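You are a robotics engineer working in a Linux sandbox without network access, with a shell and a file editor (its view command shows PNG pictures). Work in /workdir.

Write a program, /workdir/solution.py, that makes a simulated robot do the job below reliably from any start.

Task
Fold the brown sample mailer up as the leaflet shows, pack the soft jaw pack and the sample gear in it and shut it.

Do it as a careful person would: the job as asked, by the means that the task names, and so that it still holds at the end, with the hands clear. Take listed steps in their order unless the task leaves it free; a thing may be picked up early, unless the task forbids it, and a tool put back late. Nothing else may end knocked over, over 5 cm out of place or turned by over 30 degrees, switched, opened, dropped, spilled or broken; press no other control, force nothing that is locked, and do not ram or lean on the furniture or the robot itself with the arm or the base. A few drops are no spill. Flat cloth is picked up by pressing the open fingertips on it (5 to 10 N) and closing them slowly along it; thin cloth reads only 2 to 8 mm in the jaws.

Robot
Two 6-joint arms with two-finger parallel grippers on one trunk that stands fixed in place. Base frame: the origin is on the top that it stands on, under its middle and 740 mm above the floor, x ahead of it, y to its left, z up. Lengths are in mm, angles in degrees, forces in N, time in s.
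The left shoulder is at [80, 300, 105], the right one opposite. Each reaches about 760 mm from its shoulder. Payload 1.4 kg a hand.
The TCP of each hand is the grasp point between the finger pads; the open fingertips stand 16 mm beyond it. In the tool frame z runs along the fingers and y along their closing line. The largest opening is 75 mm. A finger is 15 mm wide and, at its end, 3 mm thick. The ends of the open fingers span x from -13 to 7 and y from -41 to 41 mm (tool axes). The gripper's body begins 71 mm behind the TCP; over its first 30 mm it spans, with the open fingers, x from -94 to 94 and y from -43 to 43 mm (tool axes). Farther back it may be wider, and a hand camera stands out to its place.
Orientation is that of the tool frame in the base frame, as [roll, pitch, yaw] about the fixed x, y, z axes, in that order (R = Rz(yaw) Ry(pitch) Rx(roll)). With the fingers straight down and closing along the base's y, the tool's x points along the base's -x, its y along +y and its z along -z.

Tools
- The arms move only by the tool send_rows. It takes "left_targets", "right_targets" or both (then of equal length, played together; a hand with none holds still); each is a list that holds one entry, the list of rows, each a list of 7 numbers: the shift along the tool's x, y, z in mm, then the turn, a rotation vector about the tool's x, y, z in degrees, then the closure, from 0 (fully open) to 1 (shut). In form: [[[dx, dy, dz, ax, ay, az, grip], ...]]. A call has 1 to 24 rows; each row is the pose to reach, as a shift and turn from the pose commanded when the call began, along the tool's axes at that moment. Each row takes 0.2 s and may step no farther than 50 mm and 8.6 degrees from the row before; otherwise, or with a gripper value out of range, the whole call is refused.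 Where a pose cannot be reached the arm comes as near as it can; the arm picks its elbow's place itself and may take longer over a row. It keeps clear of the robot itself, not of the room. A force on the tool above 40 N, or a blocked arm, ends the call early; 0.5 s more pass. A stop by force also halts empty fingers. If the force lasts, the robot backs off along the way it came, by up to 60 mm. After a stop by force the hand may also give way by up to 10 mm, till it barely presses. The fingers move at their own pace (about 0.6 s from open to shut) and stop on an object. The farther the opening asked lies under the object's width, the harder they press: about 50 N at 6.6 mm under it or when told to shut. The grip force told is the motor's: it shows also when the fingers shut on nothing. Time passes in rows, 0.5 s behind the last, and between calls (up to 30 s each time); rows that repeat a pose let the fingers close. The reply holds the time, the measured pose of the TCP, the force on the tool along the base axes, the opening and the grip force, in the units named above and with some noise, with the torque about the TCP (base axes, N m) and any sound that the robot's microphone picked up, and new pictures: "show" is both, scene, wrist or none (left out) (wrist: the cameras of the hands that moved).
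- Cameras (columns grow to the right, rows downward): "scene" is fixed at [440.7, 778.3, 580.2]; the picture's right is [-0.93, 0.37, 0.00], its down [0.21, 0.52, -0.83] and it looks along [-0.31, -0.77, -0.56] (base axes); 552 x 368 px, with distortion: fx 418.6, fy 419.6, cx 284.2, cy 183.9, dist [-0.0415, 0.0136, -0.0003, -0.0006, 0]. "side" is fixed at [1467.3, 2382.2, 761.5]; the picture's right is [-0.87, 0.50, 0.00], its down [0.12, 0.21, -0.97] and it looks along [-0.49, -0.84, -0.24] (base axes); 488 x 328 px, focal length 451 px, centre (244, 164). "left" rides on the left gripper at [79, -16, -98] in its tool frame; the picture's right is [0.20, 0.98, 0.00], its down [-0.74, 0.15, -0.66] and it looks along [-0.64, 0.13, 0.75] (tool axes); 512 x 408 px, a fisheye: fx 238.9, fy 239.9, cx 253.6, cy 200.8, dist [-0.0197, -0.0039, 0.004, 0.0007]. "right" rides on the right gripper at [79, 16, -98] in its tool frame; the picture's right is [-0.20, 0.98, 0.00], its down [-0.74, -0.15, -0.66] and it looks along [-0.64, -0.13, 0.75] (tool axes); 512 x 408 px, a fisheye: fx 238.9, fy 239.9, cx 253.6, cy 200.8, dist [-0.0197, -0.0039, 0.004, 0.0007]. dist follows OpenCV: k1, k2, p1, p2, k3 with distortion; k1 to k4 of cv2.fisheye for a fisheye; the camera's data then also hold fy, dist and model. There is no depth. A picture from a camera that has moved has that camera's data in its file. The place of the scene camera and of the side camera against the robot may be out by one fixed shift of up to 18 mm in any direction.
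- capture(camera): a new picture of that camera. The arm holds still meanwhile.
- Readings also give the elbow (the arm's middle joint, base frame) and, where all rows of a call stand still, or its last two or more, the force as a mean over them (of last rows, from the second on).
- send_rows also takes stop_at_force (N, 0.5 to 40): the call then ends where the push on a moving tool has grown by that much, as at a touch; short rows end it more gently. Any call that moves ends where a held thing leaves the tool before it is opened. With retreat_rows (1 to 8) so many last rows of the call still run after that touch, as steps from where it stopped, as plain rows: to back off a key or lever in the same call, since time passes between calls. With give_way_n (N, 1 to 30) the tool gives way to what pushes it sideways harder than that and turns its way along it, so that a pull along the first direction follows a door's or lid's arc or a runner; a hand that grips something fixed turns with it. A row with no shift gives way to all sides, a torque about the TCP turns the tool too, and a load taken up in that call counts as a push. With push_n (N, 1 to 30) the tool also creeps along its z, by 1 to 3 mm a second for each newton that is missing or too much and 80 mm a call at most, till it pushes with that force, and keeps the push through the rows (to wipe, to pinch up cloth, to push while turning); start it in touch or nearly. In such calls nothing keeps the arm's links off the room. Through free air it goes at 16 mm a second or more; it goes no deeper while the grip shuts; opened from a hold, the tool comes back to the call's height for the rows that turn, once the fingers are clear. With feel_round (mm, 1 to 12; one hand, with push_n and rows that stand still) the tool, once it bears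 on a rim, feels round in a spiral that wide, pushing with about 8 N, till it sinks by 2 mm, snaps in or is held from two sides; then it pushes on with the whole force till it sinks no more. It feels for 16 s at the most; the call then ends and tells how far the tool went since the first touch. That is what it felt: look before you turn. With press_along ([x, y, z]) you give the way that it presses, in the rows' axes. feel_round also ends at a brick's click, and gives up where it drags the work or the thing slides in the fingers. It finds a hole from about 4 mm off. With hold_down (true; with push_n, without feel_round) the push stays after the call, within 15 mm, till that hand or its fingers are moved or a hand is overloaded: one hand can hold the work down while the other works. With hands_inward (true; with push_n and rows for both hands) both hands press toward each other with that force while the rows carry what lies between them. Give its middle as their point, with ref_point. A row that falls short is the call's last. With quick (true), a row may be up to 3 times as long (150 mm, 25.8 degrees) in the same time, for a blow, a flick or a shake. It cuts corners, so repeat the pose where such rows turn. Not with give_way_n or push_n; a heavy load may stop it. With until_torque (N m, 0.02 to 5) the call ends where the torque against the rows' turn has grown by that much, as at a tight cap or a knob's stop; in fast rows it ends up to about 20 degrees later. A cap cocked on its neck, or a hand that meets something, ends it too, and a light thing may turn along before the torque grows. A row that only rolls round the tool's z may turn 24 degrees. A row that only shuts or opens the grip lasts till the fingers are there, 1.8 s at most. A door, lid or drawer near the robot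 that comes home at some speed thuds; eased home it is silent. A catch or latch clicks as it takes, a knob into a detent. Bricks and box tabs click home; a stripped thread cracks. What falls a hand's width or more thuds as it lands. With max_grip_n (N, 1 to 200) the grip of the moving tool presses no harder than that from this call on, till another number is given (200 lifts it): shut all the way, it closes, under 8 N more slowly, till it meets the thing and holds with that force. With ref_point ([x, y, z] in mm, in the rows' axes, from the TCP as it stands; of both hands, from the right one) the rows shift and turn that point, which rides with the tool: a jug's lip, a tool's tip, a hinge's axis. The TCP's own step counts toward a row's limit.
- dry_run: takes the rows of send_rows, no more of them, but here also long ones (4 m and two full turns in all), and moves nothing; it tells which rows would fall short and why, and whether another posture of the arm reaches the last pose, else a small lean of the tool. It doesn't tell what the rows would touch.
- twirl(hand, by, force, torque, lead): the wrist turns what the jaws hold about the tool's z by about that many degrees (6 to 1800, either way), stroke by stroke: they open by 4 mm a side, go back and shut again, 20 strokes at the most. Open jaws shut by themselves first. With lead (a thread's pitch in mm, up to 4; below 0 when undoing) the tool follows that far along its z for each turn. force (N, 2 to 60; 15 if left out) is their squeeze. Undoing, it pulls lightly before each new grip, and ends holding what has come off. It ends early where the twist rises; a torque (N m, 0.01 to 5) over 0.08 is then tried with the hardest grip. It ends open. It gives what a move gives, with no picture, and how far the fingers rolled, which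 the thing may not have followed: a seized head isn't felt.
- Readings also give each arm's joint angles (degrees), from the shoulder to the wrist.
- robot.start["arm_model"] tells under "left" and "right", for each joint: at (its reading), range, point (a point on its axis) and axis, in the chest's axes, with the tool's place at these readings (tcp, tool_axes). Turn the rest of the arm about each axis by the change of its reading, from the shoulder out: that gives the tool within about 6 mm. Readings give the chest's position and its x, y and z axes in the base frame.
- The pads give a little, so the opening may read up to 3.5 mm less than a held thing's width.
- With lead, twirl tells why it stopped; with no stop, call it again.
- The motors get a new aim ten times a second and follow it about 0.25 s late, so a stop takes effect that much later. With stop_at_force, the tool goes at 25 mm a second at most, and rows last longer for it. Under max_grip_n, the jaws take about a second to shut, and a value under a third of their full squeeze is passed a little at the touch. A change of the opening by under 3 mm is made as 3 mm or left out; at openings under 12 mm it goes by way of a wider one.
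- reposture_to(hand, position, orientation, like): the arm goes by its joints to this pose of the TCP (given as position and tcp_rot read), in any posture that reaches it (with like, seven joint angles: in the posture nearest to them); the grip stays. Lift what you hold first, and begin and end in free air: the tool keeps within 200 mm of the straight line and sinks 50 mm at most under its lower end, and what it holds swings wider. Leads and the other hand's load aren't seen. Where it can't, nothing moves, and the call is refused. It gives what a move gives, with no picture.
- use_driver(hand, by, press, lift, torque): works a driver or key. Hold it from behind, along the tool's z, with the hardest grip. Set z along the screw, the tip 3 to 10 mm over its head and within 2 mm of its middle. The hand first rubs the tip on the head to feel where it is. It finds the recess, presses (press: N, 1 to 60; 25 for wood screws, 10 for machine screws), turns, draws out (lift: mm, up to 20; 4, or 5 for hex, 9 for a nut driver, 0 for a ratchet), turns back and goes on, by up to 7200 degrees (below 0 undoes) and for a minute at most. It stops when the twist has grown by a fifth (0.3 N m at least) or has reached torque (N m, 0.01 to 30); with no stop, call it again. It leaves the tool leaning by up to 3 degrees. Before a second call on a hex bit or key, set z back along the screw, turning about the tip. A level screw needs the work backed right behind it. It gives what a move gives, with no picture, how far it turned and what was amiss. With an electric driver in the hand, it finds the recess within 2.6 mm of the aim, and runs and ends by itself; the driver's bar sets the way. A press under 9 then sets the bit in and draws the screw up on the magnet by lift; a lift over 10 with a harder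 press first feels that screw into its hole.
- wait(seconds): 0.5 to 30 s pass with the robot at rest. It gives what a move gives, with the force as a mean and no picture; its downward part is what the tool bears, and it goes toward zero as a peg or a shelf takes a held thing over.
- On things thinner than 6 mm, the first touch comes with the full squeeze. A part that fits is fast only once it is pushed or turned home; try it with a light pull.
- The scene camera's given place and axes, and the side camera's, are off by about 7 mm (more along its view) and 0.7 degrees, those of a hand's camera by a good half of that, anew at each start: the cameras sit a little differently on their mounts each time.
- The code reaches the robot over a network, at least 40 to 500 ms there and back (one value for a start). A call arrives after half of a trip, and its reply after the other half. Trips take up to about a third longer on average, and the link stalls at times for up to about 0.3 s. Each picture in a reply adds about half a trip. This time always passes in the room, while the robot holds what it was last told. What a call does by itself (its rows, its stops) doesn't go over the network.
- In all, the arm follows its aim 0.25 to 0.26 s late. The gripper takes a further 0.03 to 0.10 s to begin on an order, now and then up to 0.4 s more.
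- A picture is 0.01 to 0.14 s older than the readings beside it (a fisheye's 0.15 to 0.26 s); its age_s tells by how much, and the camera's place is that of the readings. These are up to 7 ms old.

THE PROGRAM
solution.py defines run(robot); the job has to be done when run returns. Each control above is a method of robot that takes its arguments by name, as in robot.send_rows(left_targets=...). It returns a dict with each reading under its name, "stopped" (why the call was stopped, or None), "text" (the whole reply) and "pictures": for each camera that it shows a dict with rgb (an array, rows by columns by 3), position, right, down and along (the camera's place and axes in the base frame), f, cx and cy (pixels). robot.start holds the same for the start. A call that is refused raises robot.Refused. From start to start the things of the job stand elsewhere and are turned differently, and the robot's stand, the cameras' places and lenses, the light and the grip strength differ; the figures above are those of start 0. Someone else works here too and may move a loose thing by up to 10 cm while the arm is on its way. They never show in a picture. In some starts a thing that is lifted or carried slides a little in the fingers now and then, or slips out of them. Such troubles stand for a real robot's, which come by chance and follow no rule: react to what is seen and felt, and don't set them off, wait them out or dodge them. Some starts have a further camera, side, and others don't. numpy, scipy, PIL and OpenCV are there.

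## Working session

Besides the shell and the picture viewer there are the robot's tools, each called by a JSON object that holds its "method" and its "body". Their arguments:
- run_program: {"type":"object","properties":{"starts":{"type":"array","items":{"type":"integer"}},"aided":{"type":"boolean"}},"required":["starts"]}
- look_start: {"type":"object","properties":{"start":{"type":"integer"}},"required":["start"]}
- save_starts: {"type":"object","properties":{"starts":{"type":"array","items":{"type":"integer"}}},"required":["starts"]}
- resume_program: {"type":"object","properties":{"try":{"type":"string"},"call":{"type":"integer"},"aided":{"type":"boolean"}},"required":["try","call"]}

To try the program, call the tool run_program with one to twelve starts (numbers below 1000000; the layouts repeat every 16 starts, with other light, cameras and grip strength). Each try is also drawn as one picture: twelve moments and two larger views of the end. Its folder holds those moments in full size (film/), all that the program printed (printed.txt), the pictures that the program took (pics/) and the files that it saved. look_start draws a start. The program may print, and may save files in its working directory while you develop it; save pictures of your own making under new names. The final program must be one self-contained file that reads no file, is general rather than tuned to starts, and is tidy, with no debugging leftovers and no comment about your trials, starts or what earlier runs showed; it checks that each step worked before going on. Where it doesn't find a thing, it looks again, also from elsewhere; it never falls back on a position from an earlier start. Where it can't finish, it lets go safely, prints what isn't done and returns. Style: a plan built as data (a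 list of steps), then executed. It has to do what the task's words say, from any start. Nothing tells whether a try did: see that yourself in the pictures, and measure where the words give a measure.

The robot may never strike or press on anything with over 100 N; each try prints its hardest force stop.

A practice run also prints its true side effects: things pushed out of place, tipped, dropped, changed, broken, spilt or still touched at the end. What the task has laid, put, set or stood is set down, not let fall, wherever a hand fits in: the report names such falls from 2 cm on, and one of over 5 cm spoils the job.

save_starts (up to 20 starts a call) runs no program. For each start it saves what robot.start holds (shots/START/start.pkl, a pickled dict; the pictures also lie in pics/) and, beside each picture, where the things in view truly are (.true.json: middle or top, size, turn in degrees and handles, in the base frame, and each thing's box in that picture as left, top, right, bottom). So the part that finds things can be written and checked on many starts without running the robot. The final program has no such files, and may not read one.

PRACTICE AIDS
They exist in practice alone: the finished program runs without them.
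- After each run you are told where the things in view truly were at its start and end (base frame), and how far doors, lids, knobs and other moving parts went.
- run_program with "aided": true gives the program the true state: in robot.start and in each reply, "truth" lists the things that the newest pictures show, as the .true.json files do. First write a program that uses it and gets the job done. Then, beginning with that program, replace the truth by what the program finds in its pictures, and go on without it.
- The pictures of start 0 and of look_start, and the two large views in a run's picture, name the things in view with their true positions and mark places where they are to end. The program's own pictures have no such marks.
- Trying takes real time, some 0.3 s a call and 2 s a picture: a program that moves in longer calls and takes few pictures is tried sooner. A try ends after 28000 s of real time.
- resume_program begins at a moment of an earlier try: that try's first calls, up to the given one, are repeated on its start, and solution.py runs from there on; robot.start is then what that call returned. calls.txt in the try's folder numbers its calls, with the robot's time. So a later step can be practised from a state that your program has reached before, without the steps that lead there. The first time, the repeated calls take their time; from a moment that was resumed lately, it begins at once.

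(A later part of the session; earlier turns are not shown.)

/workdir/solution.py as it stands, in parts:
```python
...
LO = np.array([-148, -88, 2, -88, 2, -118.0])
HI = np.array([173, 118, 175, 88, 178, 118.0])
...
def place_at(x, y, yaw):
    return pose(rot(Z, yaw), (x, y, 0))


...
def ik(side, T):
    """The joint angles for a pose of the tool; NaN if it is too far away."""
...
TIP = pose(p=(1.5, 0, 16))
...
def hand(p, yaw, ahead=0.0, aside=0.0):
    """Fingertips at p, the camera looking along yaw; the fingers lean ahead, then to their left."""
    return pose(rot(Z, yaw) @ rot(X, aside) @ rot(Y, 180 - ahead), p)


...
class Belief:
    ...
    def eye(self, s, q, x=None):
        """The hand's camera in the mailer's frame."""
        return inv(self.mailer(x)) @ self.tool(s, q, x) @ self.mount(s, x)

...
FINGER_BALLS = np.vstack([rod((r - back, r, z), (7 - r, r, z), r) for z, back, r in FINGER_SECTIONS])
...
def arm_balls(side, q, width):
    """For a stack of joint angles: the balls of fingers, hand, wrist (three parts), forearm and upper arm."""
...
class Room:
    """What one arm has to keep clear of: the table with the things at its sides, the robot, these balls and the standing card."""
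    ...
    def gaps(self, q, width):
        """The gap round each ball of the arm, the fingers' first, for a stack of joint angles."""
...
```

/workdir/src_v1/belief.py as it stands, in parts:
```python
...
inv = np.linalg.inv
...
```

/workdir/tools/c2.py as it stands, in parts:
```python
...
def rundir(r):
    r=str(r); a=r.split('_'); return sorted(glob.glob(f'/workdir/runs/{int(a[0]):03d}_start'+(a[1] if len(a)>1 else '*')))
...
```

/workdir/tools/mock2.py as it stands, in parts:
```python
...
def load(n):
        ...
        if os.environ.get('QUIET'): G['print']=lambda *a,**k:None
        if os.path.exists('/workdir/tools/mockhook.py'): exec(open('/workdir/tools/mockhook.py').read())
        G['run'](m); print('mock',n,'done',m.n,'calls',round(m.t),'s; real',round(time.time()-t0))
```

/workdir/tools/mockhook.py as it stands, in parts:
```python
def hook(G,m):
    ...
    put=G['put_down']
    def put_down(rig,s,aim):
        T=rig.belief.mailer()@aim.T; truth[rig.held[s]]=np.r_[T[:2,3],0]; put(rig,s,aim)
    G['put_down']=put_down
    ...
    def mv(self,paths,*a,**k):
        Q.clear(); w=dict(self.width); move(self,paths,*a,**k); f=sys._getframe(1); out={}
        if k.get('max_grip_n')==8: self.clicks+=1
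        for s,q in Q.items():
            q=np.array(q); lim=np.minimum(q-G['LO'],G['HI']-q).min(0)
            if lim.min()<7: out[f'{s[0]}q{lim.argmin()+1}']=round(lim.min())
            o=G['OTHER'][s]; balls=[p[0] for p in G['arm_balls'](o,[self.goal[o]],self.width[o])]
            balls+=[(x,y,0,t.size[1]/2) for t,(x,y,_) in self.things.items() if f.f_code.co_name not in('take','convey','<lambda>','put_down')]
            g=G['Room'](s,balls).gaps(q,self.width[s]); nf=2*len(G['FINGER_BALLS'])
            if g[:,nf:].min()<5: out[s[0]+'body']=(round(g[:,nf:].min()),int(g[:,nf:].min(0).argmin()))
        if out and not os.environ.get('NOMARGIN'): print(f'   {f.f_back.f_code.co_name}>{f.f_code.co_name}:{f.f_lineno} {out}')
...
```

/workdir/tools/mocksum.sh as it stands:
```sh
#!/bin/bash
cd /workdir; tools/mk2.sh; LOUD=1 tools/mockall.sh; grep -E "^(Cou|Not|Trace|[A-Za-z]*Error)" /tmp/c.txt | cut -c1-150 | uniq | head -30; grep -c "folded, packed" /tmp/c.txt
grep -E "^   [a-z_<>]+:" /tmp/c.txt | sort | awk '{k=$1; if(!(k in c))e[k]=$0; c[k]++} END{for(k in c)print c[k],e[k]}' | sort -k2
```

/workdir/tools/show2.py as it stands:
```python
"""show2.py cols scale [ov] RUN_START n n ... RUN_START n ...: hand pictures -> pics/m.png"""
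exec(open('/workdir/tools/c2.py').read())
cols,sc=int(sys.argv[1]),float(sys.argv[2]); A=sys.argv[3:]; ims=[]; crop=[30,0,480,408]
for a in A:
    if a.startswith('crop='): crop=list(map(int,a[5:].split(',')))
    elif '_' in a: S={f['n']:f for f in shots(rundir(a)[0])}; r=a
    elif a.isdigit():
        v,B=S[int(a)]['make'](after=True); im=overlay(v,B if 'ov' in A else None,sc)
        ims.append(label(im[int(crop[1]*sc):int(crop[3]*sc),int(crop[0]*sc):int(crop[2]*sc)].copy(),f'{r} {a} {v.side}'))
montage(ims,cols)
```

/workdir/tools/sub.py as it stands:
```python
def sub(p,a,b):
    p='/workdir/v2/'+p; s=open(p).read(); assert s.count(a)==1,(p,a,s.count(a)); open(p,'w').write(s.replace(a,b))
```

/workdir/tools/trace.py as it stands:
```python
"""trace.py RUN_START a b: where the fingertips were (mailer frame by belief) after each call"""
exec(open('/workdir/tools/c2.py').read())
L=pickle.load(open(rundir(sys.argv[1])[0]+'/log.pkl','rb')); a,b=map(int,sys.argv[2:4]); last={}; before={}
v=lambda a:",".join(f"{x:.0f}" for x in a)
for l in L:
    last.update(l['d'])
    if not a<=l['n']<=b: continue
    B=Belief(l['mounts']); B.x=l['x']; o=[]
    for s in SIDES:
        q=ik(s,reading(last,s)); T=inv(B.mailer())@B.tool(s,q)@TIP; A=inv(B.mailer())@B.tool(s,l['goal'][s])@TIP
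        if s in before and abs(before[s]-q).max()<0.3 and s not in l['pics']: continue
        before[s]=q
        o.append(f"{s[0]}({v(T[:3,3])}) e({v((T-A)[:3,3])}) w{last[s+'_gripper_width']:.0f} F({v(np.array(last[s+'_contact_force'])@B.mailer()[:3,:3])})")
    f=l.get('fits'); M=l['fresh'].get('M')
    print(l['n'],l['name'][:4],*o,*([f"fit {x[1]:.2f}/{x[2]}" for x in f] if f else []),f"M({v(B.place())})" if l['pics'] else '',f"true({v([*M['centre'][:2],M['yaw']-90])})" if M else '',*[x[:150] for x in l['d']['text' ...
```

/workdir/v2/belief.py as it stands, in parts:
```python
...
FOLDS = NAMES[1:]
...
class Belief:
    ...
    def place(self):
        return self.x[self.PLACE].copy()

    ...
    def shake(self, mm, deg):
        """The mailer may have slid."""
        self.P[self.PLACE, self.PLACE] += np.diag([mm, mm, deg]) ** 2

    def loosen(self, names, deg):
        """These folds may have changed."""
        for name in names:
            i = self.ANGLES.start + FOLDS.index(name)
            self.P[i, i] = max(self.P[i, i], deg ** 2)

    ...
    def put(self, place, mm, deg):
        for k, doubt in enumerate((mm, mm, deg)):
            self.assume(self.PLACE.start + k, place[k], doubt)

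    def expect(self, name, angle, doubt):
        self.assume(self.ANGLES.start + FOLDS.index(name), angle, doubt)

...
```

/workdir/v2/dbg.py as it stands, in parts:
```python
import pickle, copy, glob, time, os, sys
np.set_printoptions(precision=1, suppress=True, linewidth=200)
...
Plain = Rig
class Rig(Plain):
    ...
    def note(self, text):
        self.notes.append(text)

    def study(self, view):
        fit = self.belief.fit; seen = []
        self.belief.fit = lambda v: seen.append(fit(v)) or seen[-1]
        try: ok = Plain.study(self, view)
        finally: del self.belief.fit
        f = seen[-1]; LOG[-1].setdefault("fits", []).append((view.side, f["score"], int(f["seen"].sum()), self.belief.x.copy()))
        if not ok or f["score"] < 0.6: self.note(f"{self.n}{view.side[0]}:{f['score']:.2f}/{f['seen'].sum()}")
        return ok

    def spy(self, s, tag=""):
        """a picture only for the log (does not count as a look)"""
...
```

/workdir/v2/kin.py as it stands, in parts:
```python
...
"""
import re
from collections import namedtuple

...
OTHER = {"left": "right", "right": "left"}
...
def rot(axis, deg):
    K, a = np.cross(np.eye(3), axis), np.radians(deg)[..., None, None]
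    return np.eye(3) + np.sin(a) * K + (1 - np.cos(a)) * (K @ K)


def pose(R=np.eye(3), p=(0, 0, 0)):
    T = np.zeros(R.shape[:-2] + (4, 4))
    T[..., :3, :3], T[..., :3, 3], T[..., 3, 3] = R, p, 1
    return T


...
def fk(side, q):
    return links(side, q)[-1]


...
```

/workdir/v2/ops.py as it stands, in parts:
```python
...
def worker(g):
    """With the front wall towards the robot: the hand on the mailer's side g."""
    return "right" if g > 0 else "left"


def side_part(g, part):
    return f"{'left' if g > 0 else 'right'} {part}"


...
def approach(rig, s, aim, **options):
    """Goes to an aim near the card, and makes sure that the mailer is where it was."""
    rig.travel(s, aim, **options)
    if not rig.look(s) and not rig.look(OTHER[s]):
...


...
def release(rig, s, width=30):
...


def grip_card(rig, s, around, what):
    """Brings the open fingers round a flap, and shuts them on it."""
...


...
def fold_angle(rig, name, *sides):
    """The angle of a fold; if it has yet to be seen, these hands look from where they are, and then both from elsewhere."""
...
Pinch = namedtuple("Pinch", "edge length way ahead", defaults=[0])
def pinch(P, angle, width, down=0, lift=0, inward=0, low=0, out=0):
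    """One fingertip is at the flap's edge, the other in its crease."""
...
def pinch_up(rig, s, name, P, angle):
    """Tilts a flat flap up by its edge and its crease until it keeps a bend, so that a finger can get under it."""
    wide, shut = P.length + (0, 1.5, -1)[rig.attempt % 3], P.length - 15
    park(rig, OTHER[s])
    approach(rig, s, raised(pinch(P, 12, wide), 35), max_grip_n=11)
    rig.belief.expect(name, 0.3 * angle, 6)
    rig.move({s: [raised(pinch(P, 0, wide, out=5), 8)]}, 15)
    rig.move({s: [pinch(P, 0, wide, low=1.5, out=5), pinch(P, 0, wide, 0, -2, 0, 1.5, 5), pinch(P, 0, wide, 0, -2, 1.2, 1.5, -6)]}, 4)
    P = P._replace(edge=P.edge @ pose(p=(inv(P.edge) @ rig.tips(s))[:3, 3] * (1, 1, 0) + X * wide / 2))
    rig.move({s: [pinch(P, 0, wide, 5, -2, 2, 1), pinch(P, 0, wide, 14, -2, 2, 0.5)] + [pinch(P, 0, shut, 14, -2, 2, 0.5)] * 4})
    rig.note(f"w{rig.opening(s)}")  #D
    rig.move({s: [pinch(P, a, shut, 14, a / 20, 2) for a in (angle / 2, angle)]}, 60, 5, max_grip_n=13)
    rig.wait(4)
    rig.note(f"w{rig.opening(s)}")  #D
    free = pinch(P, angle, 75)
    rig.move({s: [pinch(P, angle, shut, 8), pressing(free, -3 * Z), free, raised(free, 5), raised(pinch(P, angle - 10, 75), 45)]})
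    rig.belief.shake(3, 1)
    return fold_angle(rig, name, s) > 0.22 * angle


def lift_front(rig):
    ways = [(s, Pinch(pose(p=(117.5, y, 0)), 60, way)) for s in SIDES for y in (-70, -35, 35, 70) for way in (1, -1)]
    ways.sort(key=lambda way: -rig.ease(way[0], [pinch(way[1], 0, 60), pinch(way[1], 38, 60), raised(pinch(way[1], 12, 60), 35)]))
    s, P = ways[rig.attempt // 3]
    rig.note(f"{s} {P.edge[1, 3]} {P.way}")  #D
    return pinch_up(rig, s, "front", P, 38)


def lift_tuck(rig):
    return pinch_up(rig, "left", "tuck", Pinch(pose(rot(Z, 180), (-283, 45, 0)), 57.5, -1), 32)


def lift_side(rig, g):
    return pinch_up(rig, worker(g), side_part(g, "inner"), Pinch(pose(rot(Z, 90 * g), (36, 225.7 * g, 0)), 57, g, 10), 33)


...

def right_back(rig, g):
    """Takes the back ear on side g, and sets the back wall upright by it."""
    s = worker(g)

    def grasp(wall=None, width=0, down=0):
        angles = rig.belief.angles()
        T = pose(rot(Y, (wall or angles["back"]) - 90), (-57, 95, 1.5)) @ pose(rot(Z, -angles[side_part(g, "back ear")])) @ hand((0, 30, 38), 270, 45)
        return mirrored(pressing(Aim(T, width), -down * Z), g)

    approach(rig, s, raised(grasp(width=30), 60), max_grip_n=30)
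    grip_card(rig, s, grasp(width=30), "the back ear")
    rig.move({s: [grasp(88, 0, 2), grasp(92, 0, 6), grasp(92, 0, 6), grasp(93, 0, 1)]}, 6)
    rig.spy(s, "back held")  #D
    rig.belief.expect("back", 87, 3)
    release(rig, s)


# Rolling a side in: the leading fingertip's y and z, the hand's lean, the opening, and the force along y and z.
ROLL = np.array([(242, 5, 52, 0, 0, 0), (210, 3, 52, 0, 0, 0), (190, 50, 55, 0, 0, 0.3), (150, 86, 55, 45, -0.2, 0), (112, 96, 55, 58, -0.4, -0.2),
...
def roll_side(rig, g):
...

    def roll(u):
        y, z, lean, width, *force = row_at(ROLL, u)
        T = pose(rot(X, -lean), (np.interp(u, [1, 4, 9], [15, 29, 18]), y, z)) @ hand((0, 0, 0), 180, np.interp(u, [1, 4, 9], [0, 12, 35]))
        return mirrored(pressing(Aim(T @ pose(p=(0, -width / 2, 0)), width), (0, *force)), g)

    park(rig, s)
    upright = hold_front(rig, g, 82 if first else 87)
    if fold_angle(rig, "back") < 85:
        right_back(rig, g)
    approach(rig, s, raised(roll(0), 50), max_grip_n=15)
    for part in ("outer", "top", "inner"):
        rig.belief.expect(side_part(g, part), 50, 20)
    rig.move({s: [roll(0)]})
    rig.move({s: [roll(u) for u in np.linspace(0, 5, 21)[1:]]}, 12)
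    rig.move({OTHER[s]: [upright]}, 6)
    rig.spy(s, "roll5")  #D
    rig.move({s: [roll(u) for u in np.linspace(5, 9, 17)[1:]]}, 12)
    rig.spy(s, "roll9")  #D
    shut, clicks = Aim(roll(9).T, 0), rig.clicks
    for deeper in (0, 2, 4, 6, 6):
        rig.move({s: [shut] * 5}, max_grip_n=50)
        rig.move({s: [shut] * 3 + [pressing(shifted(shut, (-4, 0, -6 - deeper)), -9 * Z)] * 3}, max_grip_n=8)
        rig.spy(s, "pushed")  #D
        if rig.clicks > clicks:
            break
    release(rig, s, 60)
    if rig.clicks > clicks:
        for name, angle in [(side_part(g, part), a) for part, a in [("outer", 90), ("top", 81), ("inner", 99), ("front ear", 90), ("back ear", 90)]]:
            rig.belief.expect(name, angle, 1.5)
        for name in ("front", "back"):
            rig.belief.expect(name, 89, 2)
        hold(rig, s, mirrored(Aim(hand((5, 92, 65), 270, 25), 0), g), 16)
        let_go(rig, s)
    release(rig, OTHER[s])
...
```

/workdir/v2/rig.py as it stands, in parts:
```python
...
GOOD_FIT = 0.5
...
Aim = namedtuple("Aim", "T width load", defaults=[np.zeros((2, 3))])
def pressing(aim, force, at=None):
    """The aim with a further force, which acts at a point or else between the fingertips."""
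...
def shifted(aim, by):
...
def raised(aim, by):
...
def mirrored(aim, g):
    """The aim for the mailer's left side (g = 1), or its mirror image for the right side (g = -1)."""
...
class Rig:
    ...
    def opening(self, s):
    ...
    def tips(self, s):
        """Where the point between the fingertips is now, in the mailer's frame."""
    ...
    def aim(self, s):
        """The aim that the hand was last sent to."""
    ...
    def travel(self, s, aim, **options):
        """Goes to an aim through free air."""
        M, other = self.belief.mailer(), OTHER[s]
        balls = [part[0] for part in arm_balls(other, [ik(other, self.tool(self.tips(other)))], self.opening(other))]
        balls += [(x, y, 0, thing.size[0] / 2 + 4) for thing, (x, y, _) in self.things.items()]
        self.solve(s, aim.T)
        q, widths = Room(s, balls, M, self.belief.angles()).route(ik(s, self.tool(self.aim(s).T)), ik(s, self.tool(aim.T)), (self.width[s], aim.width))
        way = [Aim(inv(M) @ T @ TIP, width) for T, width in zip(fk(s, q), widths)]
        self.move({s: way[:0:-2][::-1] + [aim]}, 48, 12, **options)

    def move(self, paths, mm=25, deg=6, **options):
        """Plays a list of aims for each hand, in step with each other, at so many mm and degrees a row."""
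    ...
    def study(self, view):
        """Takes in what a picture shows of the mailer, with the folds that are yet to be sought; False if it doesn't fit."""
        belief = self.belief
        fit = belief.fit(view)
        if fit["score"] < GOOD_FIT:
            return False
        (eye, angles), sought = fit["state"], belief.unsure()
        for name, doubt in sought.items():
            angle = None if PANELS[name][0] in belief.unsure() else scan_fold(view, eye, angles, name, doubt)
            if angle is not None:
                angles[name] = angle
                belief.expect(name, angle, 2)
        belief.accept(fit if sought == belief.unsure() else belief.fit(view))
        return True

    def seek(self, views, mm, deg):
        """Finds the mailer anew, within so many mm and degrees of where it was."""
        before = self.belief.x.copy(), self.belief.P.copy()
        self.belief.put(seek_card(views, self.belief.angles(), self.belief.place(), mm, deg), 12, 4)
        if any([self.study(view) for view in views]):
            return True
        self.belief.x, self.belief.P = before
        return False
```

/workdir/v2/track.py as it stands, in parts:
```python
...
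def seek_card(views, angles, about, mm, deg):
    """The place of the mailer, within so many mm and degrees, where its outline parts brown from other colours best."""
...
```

```bash
cd /workdir && cat > tools/folds.py <<'E'
"""folds.py RUN_START a b: true folds at each picture"""
exec(open('/workdir/tools/c2.py').read())
L=pickle.load(open(rundir(sys.argv[1])[0]+'/log.pkl','rb')); a,b=map(int,sys.argv[2:4]); told={}
for l in L:
    o=[]
    for n,t in l['fresh'].items():
        if n in FOLDS and abs(t['now']-told.get(n,0))>=1: told[n]=t['now']; o.append(f"{n if ' ' not in n else ''.join(w[0] for w in n.split())}={t['now']:.0f}")
    if a<=l['n']<=b and l['pics']: print(l['n'],*l['pics'],*o)
E
python3 tools/folds.py 62_1 226 300; python3 tools/trace.py 62_4 142 156; python3 tools/show2.py 3 1 ov 62_4 142 144 152 62_1 263 269 270
```

```text
229 right
234 left front=82
238 left back=92
242 left back=86
246 left rt=8 ri=22 rfe=90 ro=90 front=90 rbe=90 back=82
248 left ri=91 ro=89 rt=76
251 left ri=109 rt=71 back=83
254 left
257 left
260 left ro=90 ri=111 rt=69
263 left
269 right front=70 back=80 rt=38 rfe=82 ri=66
270 left
275 left front=81 ro=51 back=78 rbe=80
279 left rfe=88 ro=63 front=90 rbe=82
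281 left rfe=107 ri=97 rt=17 ro=91 rbe=116 back=83
284 left rfe=111 ri=108 rt=13 rbe=108
288 left rfe=90 ri=119 rt=60 rbe=90 back=84
291 left
294 left
297 left
142 capt l(38,-192,60) e(1,1,1) w75 F(1,-1,-1) r(-16,300,119) e(2,-0,-1) w74 F(-0,-0,0) fit 0.88/146 M(283,1,180) true(279,-4,-180)
143 send l(-20,-301,120) e(1,1,-0) w75 F(-1,-1,1)  
144 send r(37,197,41) e(1,-0,-2) w56 F(0,1,-1)  
145 capt r(37,197,41) e(1,-0,-2) w56 F(0,1,-1) fit 0.96/158 M(282,-2,181) true(279,-4,-180)
146 send r(36,202,11) e(-0,-1,0) w56 F(-1,-1,1)  
147 send r(36,189,1) e(-0,-2,-1) w56 F(-1,0,6)  
148 send r(36,190,-1) e(-0,1,-3) w46 F(1,2,12)  
149 send r(36,184,13) e(0,-1,-5) w41 F(1,4,10)  
150 wait  
151 send r(35,187,60) e(-0,-0,2) w75 F(1,-0,-1)  
152 capt r(35,187,60) e(-0,-0,2) w75 F(1,-0,-1) fit 0.55/163 M(282,-3,181) true(282,13,-183)
153 send r(35,196,44) e(-1,-0,0) w60 F(-0,-1,0)  
154 capt r(35,196,44) e(-1,-0,0) w60 F(-0,-1,0) fit 0.47/161 M(281,-1,179) true(282,13,-183)
155 capt l(-13,-301,120) e(1,1,-0) w75 F(-0,-1,0) fit 0.67/400 M(281,-1,179) true(282,13,-183)
156 send r(36,203,11) e(0,0,1) w60 F(-1,-1,1)  Traceback (most recent call last):
  File "/workdir/tools/show2.py", line 8, in <module>
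    v,B=S[int(a)]['make'](after=True); im=overlay(v,B if 'ov' in A else None,sc)
        ~^^^^^^^^
KeyError: 144
```

View /workdir/pics/m.png

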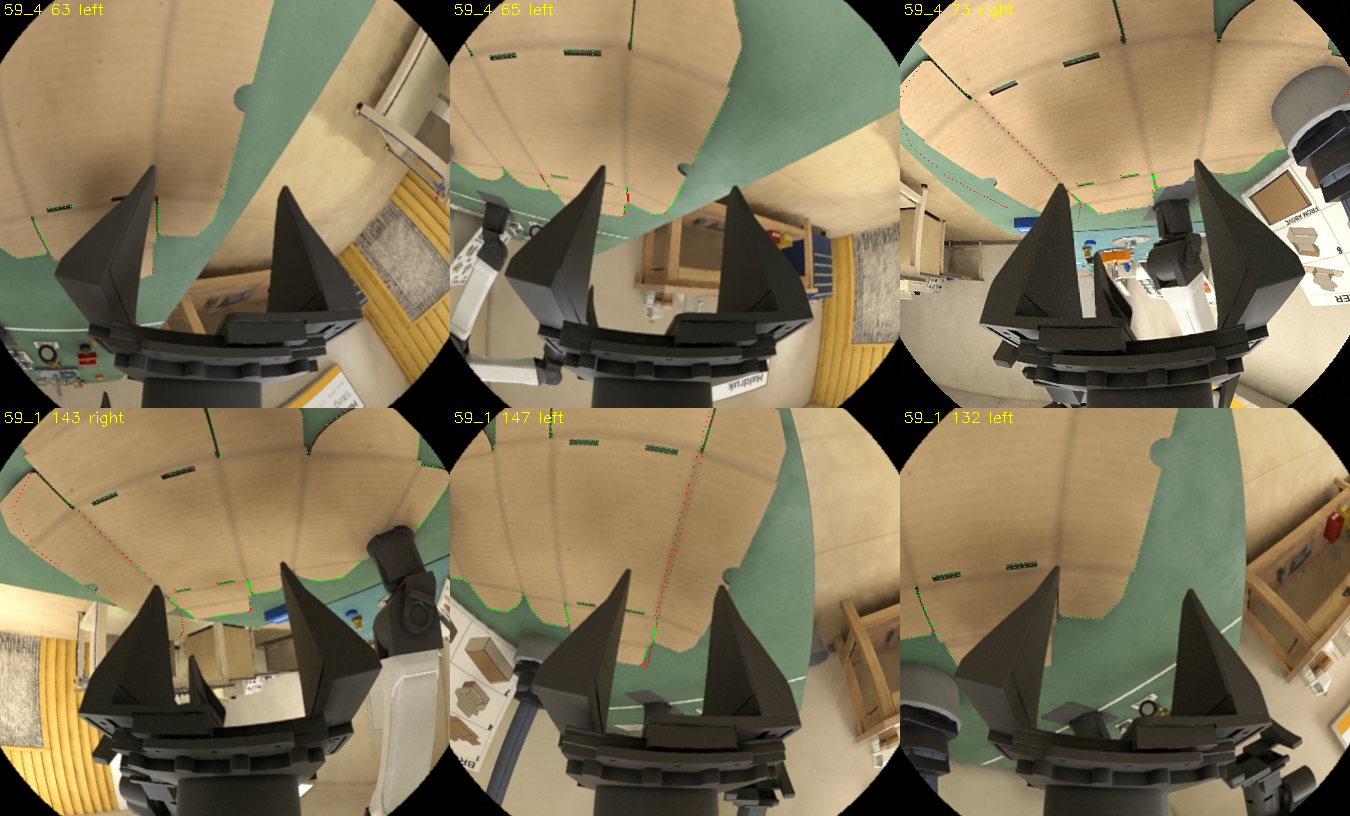

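```bash
cd /workdir
cat > /tmp/t5.py <<'E'
G={'__name__':'sol'}; exec(open('/workdir/solution.py').read(),G); globals().update(G)
import itertools
ang={'front':85,'back':82,'lid':-19,'tuck':13,'left front ear':90,'left back ear':90,'right front ear':85,'right back ear':85}
for g in ('left','right'): ang.update({g+' outer':90,g+' top':75,g+' inner':105})
nf=2*len(FINGER_BALLS)
def test(wx,wa,x,yaw,ahead,aside,places=((285,0,180),(300,15,185),(270,-15,175))):
    worst=(99,'')
    for pl in places:
        M=place_at(*pl); qw=ik('right',M@hand((wx,95,24),180,wa)@inv(TIP))
        balls=[p[0] for p in arm_balls('right',[qw],9)]
        q=np.array([ik('left',M@hand((x,95,z),yaw,ahead,aside)@inv(TIP)) for z in (67,80)])
        if np.isnan(q).any(): return (-99,'far')
        lim=np.minimum(q-LO-(0,50,10,0,10,0),HI-q-(0,0,10,0,10,0)).min(0)
        a=Room('left',balls).gaps(q,0); b=Room('left',[],M,ang).gaps(q,0)[:,nf:]
        limw=np.minimum(qw-LO,HI-qw).min()
        worst=min(worst,(lim.min(),f'q{lim.argmin()+1}'),(a.min(),f'arm{a.min(0).argmin()-nf}'),(b.min(),f'card{b.min(0).argmin()}'),(limw,'w'))
    return worst
from scipy.optimize import minimize
rng=np.random.default_rng(0)
for wx,wa in ((18,35),(30,35),(30,20),(25,45),(-25,35)):
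    best=[]
    for k in range(250):
        p=np.array([rng.uniform(-45,45),rng.uniform(0,360),rng.uniform(-40,60),rng.uniform(-70,70)]); best.append((test(wx,wa,*p,places=((285,0,180),))[0],tuple(p)))
    for v,p in sorted(best)[::-1][:3]:
        r=minimize(lambda p:-test(wx,wa,np.clip(p[0],-42,42),*p[1:])[0],p,method='Nelder-Mead',options=dict(maxfev=120,initial_simplex=np.vstack([p,p+10*np.eye(4)])))
        print(wx,wa,r.x.round(),test(wx,wa,np.clip(r.x[0],-42,42),*r.x[1:]))
E
OMP_NUM_THREADS=1 python3 /tmp/t5.py | sed 's/np.float64//'
```

```text
18 35 [-43. 117.  21. -12.] ((0.8514908262244205), 'arm4')
18 35 [-86. 110.  70. -20.] ((7.517171916829739), 'card14')
18 35 [-27. 101.  63. -22.] ((6.248789888092176), 'card14')
30 35 [-21. 211.   3. -78.] ((12.141894326156368), 'arm20')
30 35 [-20. 224. -11. -75.] ((12.678807160156204), 'arm20')
30 35 [-21. 176.  38. -78.] ((10.954244760623489), 'arm-13')
30 20 [-35. 159.  59. -73.] ((5.067555031402026), 'arm-13')
30 20 [-42. 269. -48. -70.] ((5.835319723611931), 'arm-13')
30 20 [ -2. 231. -24. -59.] ((-5.371753654124188), 'arm-18')
25 45 [-48. 122.  14.  -1.] ((12.237013959416565), 'arm4')
25 45 [-13. 151.  58. -69.] ((11.58279240638467), 'card10')
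25 45 [-42.  93.  37.  -2.] ((14.069645919751224), 'card14')
-25 35 [ 44. 354. -11.  57.] ((6.667095390653824), 'arm-40')
-25 35 [ 49. 219.  10. -64.] ((6.369998767704075), 'card10')
-25 35 [ 71. 220.  10. -64.] ((6.395641180066821), 'card10')
```

```bash
cd /workdir && python3 - <<'E'
s=open('/tmp/t5.py').read()
s=s[:s.index('from scipy.optimize')].replace("(wx,95,24)","(wx,95,34)").replace("'back':82","'back':86")
s+='''
for wx,wa in ((17,45),(12,50),(18,40)):
    M=place_at(285,0,180); qw=ik('right',M@hand((wx,95,34),180,wa)@inv(TIP)); g=Room('right',[],M,{'front':90}).gaps(qw[None],9)[0]
    print('worker',wx,wa,qw.round(),g[:nf].min().round(),g[nf:].min().round())
    R=[(test(wx,wa,*p),p) for p in itertools.product((-44,-36,-28),(90,105,120,135,150),(0,10,20,30),(-30,-20,-10,0))]
    for a in (0,10,20,30): print('  ',*[(round(v[0]),v[1],p) for v,p in sorted([r for r in R if r[1][2]==a])[::-1][:3]])
'''
open('/tmp/t6.py','w').write(s)
E
OMP_NUM_THREADS=1 python3 /tmp/t6.py
```

```text
worker 17 45 [ 62. -11. 138.  27. 128.  52.] 1.0 29.0
   (-15, 'card6', (-28, 150, 0, -20)) (-27, 'card23', (-44, 150, 0, -30)) (-29, 'card24', (-28, 150, 0, -30))
   (-3, 'arm4', (-36, 105, 10, 0)) (-3, 'arm4', (-36, 135, 10, 0)) (-4, 'arm4', (-36, 90, 10, 0))
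   (2, 'arm4', (-28, 90, 20, -10)) (0, 'arm4', (-44, 90, 20, 0)) (0, 'card12', (-36, 105, 20, -10))
   (4, 'card14', (-28, 90, 30, -10)) (2, 'arm3', (-44, 90, 30, 0)) (2, 'arm4', (-36, 105, 30, -10))
worker 12 50 [ 63. -11. 141.  22. 133.  52.] 0.0 24.0
   (-15, 'card6', (-28, 150, 0, -20)) (-27, 'card23', (-44, 150, 0, -30)) (-29, 'card24', (-28, 150, 0, -30))
   (0, 'q4', (-36, 105, 10, 0)) (-1, 'arm4', (-36, 135, 10, 0)) (-2, 'arm4', (-36, 90, 10, 0))
   (5, 'arm4', (-28, 90, 20, -10)) (3, 'arm4', (-44, 90, 20, 0)) (0, 'arm4', (-28, 105, 20, -10))
   (4, 'arm3', (-44, 90, 30, 0)) (4, 'card14', (-28, 90, 30, -10)) (3, 'card11', (-36, 105, 30, -10))
worker 18 40 [ 59.  -9. 135.  31. 123.  52.] 5.0 32.0
   (-15, 'card6', (-28, 150, 0, -20)) (-27, 'card23', (-44, 150, 0, -30)) (-29, 'card24', (-28, 150, 0, -30))
   (-5, 'card11', (-28, 120, 10, -10)) (-6, 'arm20', (-36, 135, 10, 0)) (-9, 'arm4', (-36, 120, 10, 0))
   (-1, 'arm4', (-36, 105, 20, -10)) (-2, 'card14', (-36, 90, 20, -10)) (-2, 'arm4', (-28, 90, 20, -10))
   (-2, 'arm3', (-44, 90, 30, 0)) (-3, 'card14', (-36, 90, 30, -10)) (-4, 'arm4', (-28, 90, 30, -10))
```

```bash
cd /workdir && sed -i 's/ F({v(np.array/ g{last[s+"_grasp_force"]:.0f} F({v(np.array/' tools/trace.py && python3 - <<'E'
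s=open('/workdir/tools/trace.py').read().replace('''g{last[s+"_grasp_force"]:.0f}''',"g{last[s+'_grasp_force']:.0f}"); open('/workdir/tools/trace.py','w').write(s)
E
python3 tools/trace.py 62_1 243 262 | cut -c1-150; grep -h -i "squeez\|push\|click" runs/049_start4/printed.txt runs/050_start4/printed.txt | cut -c1-220 | head -20
```

```text
243 send l(17,-242,5) e(2,-0,-0) w0 g44 F(0,-0,0) r(60,58,29) e(2,6,-6) w2 g36 F(1,-1,10)  
244 send l(28,-105,71) e(1,-1,-1) w61 g0 F(-1,-2,0)  
245 send r(56,59,30) e(-1,4,-6) w2 g36 F(1,-3,10)  
246 capt l(28,-105,71) e(1,-1,-1) w61 g0 F(-1,-1,1) M(285,-4,180) true(284,-2,-180)
247 send l(18,-89,29) e(-0,6,3) w20 g1 F(0,-1,1)  
248 capt l(18,-89,29) e(-0,6,3) w20 g1 F(0,-1,1) M(285,-4,180) true(284,-2,-180)
249 send l(18,-94,28) e(-0,1,2) w8 g47 F(-0,-0,1)  
250 send l(17,-96,21) e(3,-1,1) w9 g9 F(2,-0,10)  
251 capt l(17,-96,21) e(3,-1,1) w9 g9 F(2,-0,10) M(285,-4,180) true(284,-3,-180)
252 send l(18,-95,23) e(-0,0,-3) w8 g58 F(-1,-0,-3)  
253 send l(19,-96,19) e(5,-1,1) w9 g10 F(2,-0,12)  
254 capt l(19,-96,19) e(5,-1,1) w9 g10 F(2,-0,12) M(285,-4,180) true(283,-2,-179)
255 send l(19,-96,23) e(1,-1,-3) w8 g58 F(-1,0,-4) r(56,59,30) e(-0,4,-5) w2 g35 F(1,-2,8)  
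256 send l(18,-96,16) e(4,-1,0) w9 g10 F(2,1,12)  
257 capt l(18,-96,16) e(4,-1,0) w9 g10 F(2,1,12) M(285,-4,180) true(283,-2,-179)
258 send l(19,-96,21) e(1,-1,-5) w8 g58 F(-2,2,-4)  
259 send l(19,-96,14) e(5,-1,0) w9 g10 F(2,-1,12)  
260 capt l(19,-96,14) e(5,-1,0) w9 g10 F(2,-1,12) M(285,-4,180) true(282,-2,-179)
261 send l(19,-96,19) e(1,-1,-7) w8 g58 F(-1,1,-5) r(57,58,30) e(0,3,-5) w2 g36 F(2,-1,9)  
262 send l(20,-96,13) e(6,-1,-1) w9 g10 F(2,0,13)  
201 ! heard: click, click
202 pushed: l(23,-95,25) e(2,0,-1) w9.8/4 F(-0,-1,8) M(281, 3, 181, 0) front=91 back=87 lfe=83 lbe=78 ro=90 rt=80 ri=100 rfe=90 rbe=90
204 pushed: l(23,-95,21) e(2,-0,-5) w9.8/4 F(-4,-2,16) 
206 pushed: l(25,-98,15) e(4,-3,-11) w9.8/4 F(-6,-2,20) 
238 squeezed: r(16,86,33) e(-2,-9,7) w16.6/55 F(2,3,5) lt=84 li=82
240 pushed: r(15,86,26) e(1,-9,6) w18.1/8 F(2,1,13) li=84
242 squeezed: r(16,89,26) e(-2,-6,0) w8.5/54 F(-0,-3,0) M(277, 7, 181, 0) lt=72 li=108
243 ! heard: click, click
244 pushed: r(16,91,23) e(2,-4,3) w9.3/10 F(2,-2,12) M(276, 7, 180, 0) back=89 lt=80 li=100
```

```bash
cd /workdir && python3 - <<'E'
s=open('/tmp/t5.py').read()
s=s[:s.index('from scipy.optimize')].replace("(wx,95,24)","(wx,95,32)").replace("'back':82","'back':86")
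s+='''
from scipy.optimize import minimize
for wx,wa in ((18,35),(18,42),(14,48)):
    for p in ([-21,211,3,-78],[-21,176,38,-70],[-13,151,58,-69],[-30,100,55,-20],[-30,150,35,-45]):
        p=np.array(p,float)
        r=minimize(lambda p:-test(wx,wa,np.clip(p[0],-42,42),*p[1:])[0],p,method='Nelder-Mead',options=dict(maxfev=200,initial_simplex=np.vstack([p,p+10*np.eye(4)])))
        T=hand((0,0,0),*r.x[1:]); print(wx,wa,r.x.round(),test(wx,wa,np.clip(r.x[0],-42,42),*r.x[1:]),'z',T[:3,2].round(2),'x',T[:3,0].round(2))
'''
open('/tmp/t6.py','w').write(s)
E
OMP_NUM_THREADS=1 python3 /tmp/t6.py | sed 's/np.float64//'
```

```text
18 35 [-33. 211.   9. -79.] ((9.691613952367106), 'arm4') z [-0.6  0.8 -0.2] x [ 0.8  0.7 -0. ]
18 35 [-35. 188.  33. -79.] ((8.551155778377783), 'arm4') z [-0.7  0.7 -0.2] x [ 0.8  0.7 -0.1]
18 35 [-14. 149.  61. -76.] ((4.694429926692429), 'arm-13') z [-0.5  0.8 -0.1] x [ 0.8  0.5 -0.2]
18 35 [-28. 104.  71. -20.] ((6.46185242493403), 'arm1') z [-0.1  0.9 -0.3] x [ 0.4 -0.2 -0.9]
18 35 [-19. 136.  61. -47.] ((3.914496769098946), 'card10') z [-0.4  0.9 -0.3] x [ 0.8  0.1 -0.6]
18 42 [-24. 211.   6. -79.] ((11.577499599445858), 'arm20') z [-0.6  0.8 -0.2] x [ 0.8  0.6 -0. ]
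18 42 [-24. 181.  36. -78.] ((10.657888839506995), 'card25') z [-0.6  0.8 -0.2] x [ 0.8  0.6 -0.1]
18 42 [-24. 168.  49. -76.] ((10.177588481087895), 'card25') z [-0.6  0.8 -0.2] x [ 0.8  0.6 -0.2]
18 42 [-32. 105.  60. -16.] ((6.002606907639169), 'arm2') z [-0.1  0.9 -0.5] x [ 0.4 -0.4 -0.8]
18 42 [-22. 157.  59. -72.] ((8.988915127139126), 'card10') z [-0.6  0.8 -0.2] x [ 0.8  0.5 -0.3]
14 48 [-21. 220.  -5. -78.] ((12.383505902406196), 'arm-13') z [-0.6  0.8 -0.2] x [0.8 0.6 0. ]
14 48 [-23. 190.  28. -78.] ((12.127341622269014), 'arm20') z [-0.6  0.8 -0.2] x [ 0.8  0.6 -0.1]
14 48 [-18. 149.  63. -67.] ((9.307447527735569), 'arm4') z [-0.5  0.8 -0.2] x [ 0.8  0.5 -0.3]
14 48 [-15.  98.  68. -17.] ((12.215994317780485), 'card14') z [-0.   0.9 -0.3] x [ 0.3 -0.3 -0.9]
14 48 [-21. 167.  49. -76.] ((10.96296424372925), 'card10') z [-0.6  0.8 -0.2] x [ 0.8  0.6 -0.2]
```

```bash
cd /workdir && python3 - <<'E'
exec(open('tools/sub.py').read())
s=open('v2/ops.py').read()
a=s.index("def right_back(rig, g):"); b=s.index("# Rolling a side in:")
s=s[:a]+'''def hold_back(rig, g):
    """The hand that isn't on side g takes the back ear on its own side, and holds the back wall upright by it."""
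    s = worker(-g)

    def grasp(wall=None, width=0, down=0):
        angles = rig.belief.angles()
        T = pose(rot(Y, (wall or angles["back"]) - 90), (-57, 95, 1.5)) @ pose(rot(Z, -angles[side_part(-g, "back ear")])) @ hand((0, 30, 38), 270, 45)
        return mirrored(pressing(Aim(T, width), -down * Z), -g)

    approach(rig, s, raised(grasp(width=30), 60), max_grip_n=30)
    grip_card(rig, s, grasp(width=30), "the back ear")
    rig.move({s: [grasp(88, 0, 3), grasp(92, 0, 8)]}, 6)
    rig.spy(s, "back held")  #D
    rig.belief.expect("back", 89, 3)


'''+s[b:]
open('v2/ops.py','w').write(s)
sub('ops.py','''    if fold_angle(rig, "back") < 85:
        right_back(rig, g)
''','')
sub('ops.py','''    for deeper in (0, 2, 4, 6, 6):
        rig.move({s: [shut] * 5}, max_grip_n=50)
        rig.move({s: [shut] * 3 + [pressing(shifted(shut, (-4, 0, -6 - deeper)), -9 * Z)] * 3}, max_grip_n=8)
        rig.spy(s, "pushed")  #D
        if rig.clicks > clicks:
            break
''','''    for turn in range(5):
        rig.move({s: [shut] * 5}, max_grip_n=50)
        rig.move({s: [shut] * 3 + [pressing(shifted(shut, (-4, 0, -6 - 1.5 * turn)), -9 * Z)] * 3}, max_grip_n=8)
        rig.spy(s, "pushed")  #D
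        if rig.clicks > clicks:
            break
        if first and turn == 0:
            rig.move({s: [shut] * 3}, max_grip_n=15)
            release(rig, OTHER[s])
            for part, angle in [("outer", 90), ("top", 68), ("inner", 112), ("front ear", 90), ("back ear", 90)]:
                rig.belief.expect(side_part(g, part), angle, 3)
            rig.belief.expect("front", 88, 3)
            rig.belief.loosen(["back"], 4)
            rig.belief.shake(4, 2)
            hold_back(rig, g)
''')
# pinch widths
sub('ops.py','''    wide, shut = P.length + (0, 1.5, -1)[rig.attempt % 3], P.length - 15''','''    wide, shut = P.length + (0, 1.5, -1)[rig.attempt % 3], P.length - 15''')
sub('ops.py','''    approach(rig, s, raised(pinch(P, 12, wide), 35), max_grip_n=11)
    rig.belief.expect(name, 0.3 * angle, 6)
    rig.move({s: [raised(pinch(P, 0, wide, out=5), 8)]}, 15)
    rig.move({s: [pinch(P, 0, wide, low=1.5, out=5), pinch(P, 0, wide, 0, -2, 0, 1.5, 5), pinch(P, 0, wide, 0, -2, 1.2, 1.5, -6)]}, 4)
''','''    approach(rig, s, raised(pinch(P, 12, 75), 35), max_grip_n=50)
    rig.belief.expect(name, 0.3 * angle, 6)
    rig.move({s: [raised(pinch(P, 0, wide, out=5), 8)]}, 15)
    rig.move({s: [pinch(P, 0, wide, low=1.5, out=5), pinch(P, 0, wide, 0, -2, 0, 1.5, 5), pinch(P, 0, wide, 0, -2, 1.2, 1.5, -6)]}, 4, max_grip_n=11)
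    rig.note(f"w{rig.opening(s)} at{(inv(P.edge) @ rig.tips(s))[0, 3] + rig.opening(s) / 2:.1f}")  #D
''')
sub('ops.py',"    rig.belief.shake(3, 1)\n    return fold_angle(rig, name, s) > 0.22 * angle","    rig.belief.shake(6, 2)\n    return fold_angle(rig, name, s) > 0.22 * angle")
sub('ops.py',"Pinch(pose(p=(117.5, y, 0)), 60, way)","Pinch(pose(p=(117.5, y, 0)), 60.5, way)")
sub('ops.py',"(-283, 45, 0)), 57.5, -1)","(-283, 45, 0)), 56, -1)")
sub('ops.py',"(36, 225.7 * g, 0)), 57, g, 10)","(36, 225.7 * g, 0)), 58.5, g, 10)")
sub('rig.py','''        way = [Aim(inv(M) @ T @ TIP, width) for T, width in zip(fk(s, q), widths)]''','''        way = [Aim(inv(M) @ T @ TIP, aim.width + 6 * np.trunc((width - aim.width) / 6)) for T, width in zip(fk(s, q), widths)]''')
sub('rig.py','''        belief = self.belief
        fit = belief.fit(view)
        if fit["score"] < GOOD_FIT:
            return False
''','''        fit = self.belief.fit(view)
        if fit["score"] < 0.8:
            other = self.belief.moved_to(seek_card([view], self.belief.angles(), self.belief.place(), 18, 6))
            if other.fit(view)["score"] > max(fit["score"] + 0.12, GOOD_FIT):
                self.note(f"shifted {other.place() - self.belief.place()} {fit['score']:.2f}")  #D
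                self.belief, fit = other, other.fit(view)
        if fit["score"] < GOOD_FIT:
            return False
        belief = self.belief
''')
sub('rig.py','''        before = self.belief.x.copy(), self.belief.P.copy()
        self.belief.put(seek_card(views, self.belief.angles(), self.belief.place(), mm, deg), 12, 4)
        if any([self.study(view) for view in views]):
            return True
        self.belief.x, self.belief.P = before
        return False''','''        before = self.belief
        self.belief = before.moved_to(seek_card(views, before.angles(), before.place(), mm, deg))
        if any([self.study(view) for view in views]):
            return True
        self.belief = before
        return False''')
sub('belief.py','''    def expect(self, name''','''    def moved_to(self, place):
        """A copy of the belief that has the mailer roughly at another place."""
        other = copy.deepcopy(self)
        other.put(place, 12, 4)
        return other

    def expect(self, name''')
sub('kin.py','import re\n','import copy\nimport re\n')
sub('dbg.py','''        fit = self.belief.fit; seen = []
        self.belief.fit = lambda v: seen.append(fit(v)) or seen[-1]
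        try: ok = Plain.study(self, view)
        finally: del self.belief.fit
        f = seen[-1];''','''        ok = Plain.study(self, view)
        f = self.belief.fit(view);''')
sub('dbg.py','import pickle, copy, glob','import pickle, glob')
p='tools/mockhook.py'; s=open(p).read()
s=s.replace("def put_down(rig,s,aim):","def put_down(rig,s,aim,*a):").replace("put(rig,s,aim)","put(rig,s,aim,*a)").replace("if k.get('max_grip_n')==8: self.clicks+=1","if k.get('max_grip_n')==8: m.k=getattr(m,'k',0)+1; self.clicks+=m.k>1")
open(p,'w').write(s)
E
tools/mocksum.sh; echo "062_start1 11" > resume.txt
```

```text
16
32    approach>travel:800 {'lq4': 6}
16    bring>carry:1163 {'lq6': 7}
16    bring>carry:1167 {'lq6': 6}
23    carry_out>roll_side:1390 {'lbody': (-1, 10)}
16    carry_out>roll_side:1391 {'lbody': (1, 10)}
18    go_watch>travel:800 {'lq4': 4}
16    lift_tuck>pinch_up:1202 {'lq4': 6}
```

```bash
cd /workdir && cat resume.txt; ls; ls runs | tail -5; wc -l v2/*.py solution.py
```

```text
062_start1 11
__pycache__
impatient
pics
resume.txt
runs
shots
solution.py
src
src_v1
start0
tools
v2
061_start4
062_start1
062_start4
cal.pkl
cal2.pkl
   113 v2/belief.py
    56 v2/cam.py
    90 v2/dbg.py
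   113 v2/kin.py
    93 v2/model.py
   407 v2/ops.py
   292 v2/ops2.py
    40 v2/p1.py
    85 v2/plan.py
   207 v2/rig.py
    93 v2/room.py
    52 v2/things.py
    21 v2/touch.py
   159 v2/track.py
  1805 solution.py
  3626 total
```

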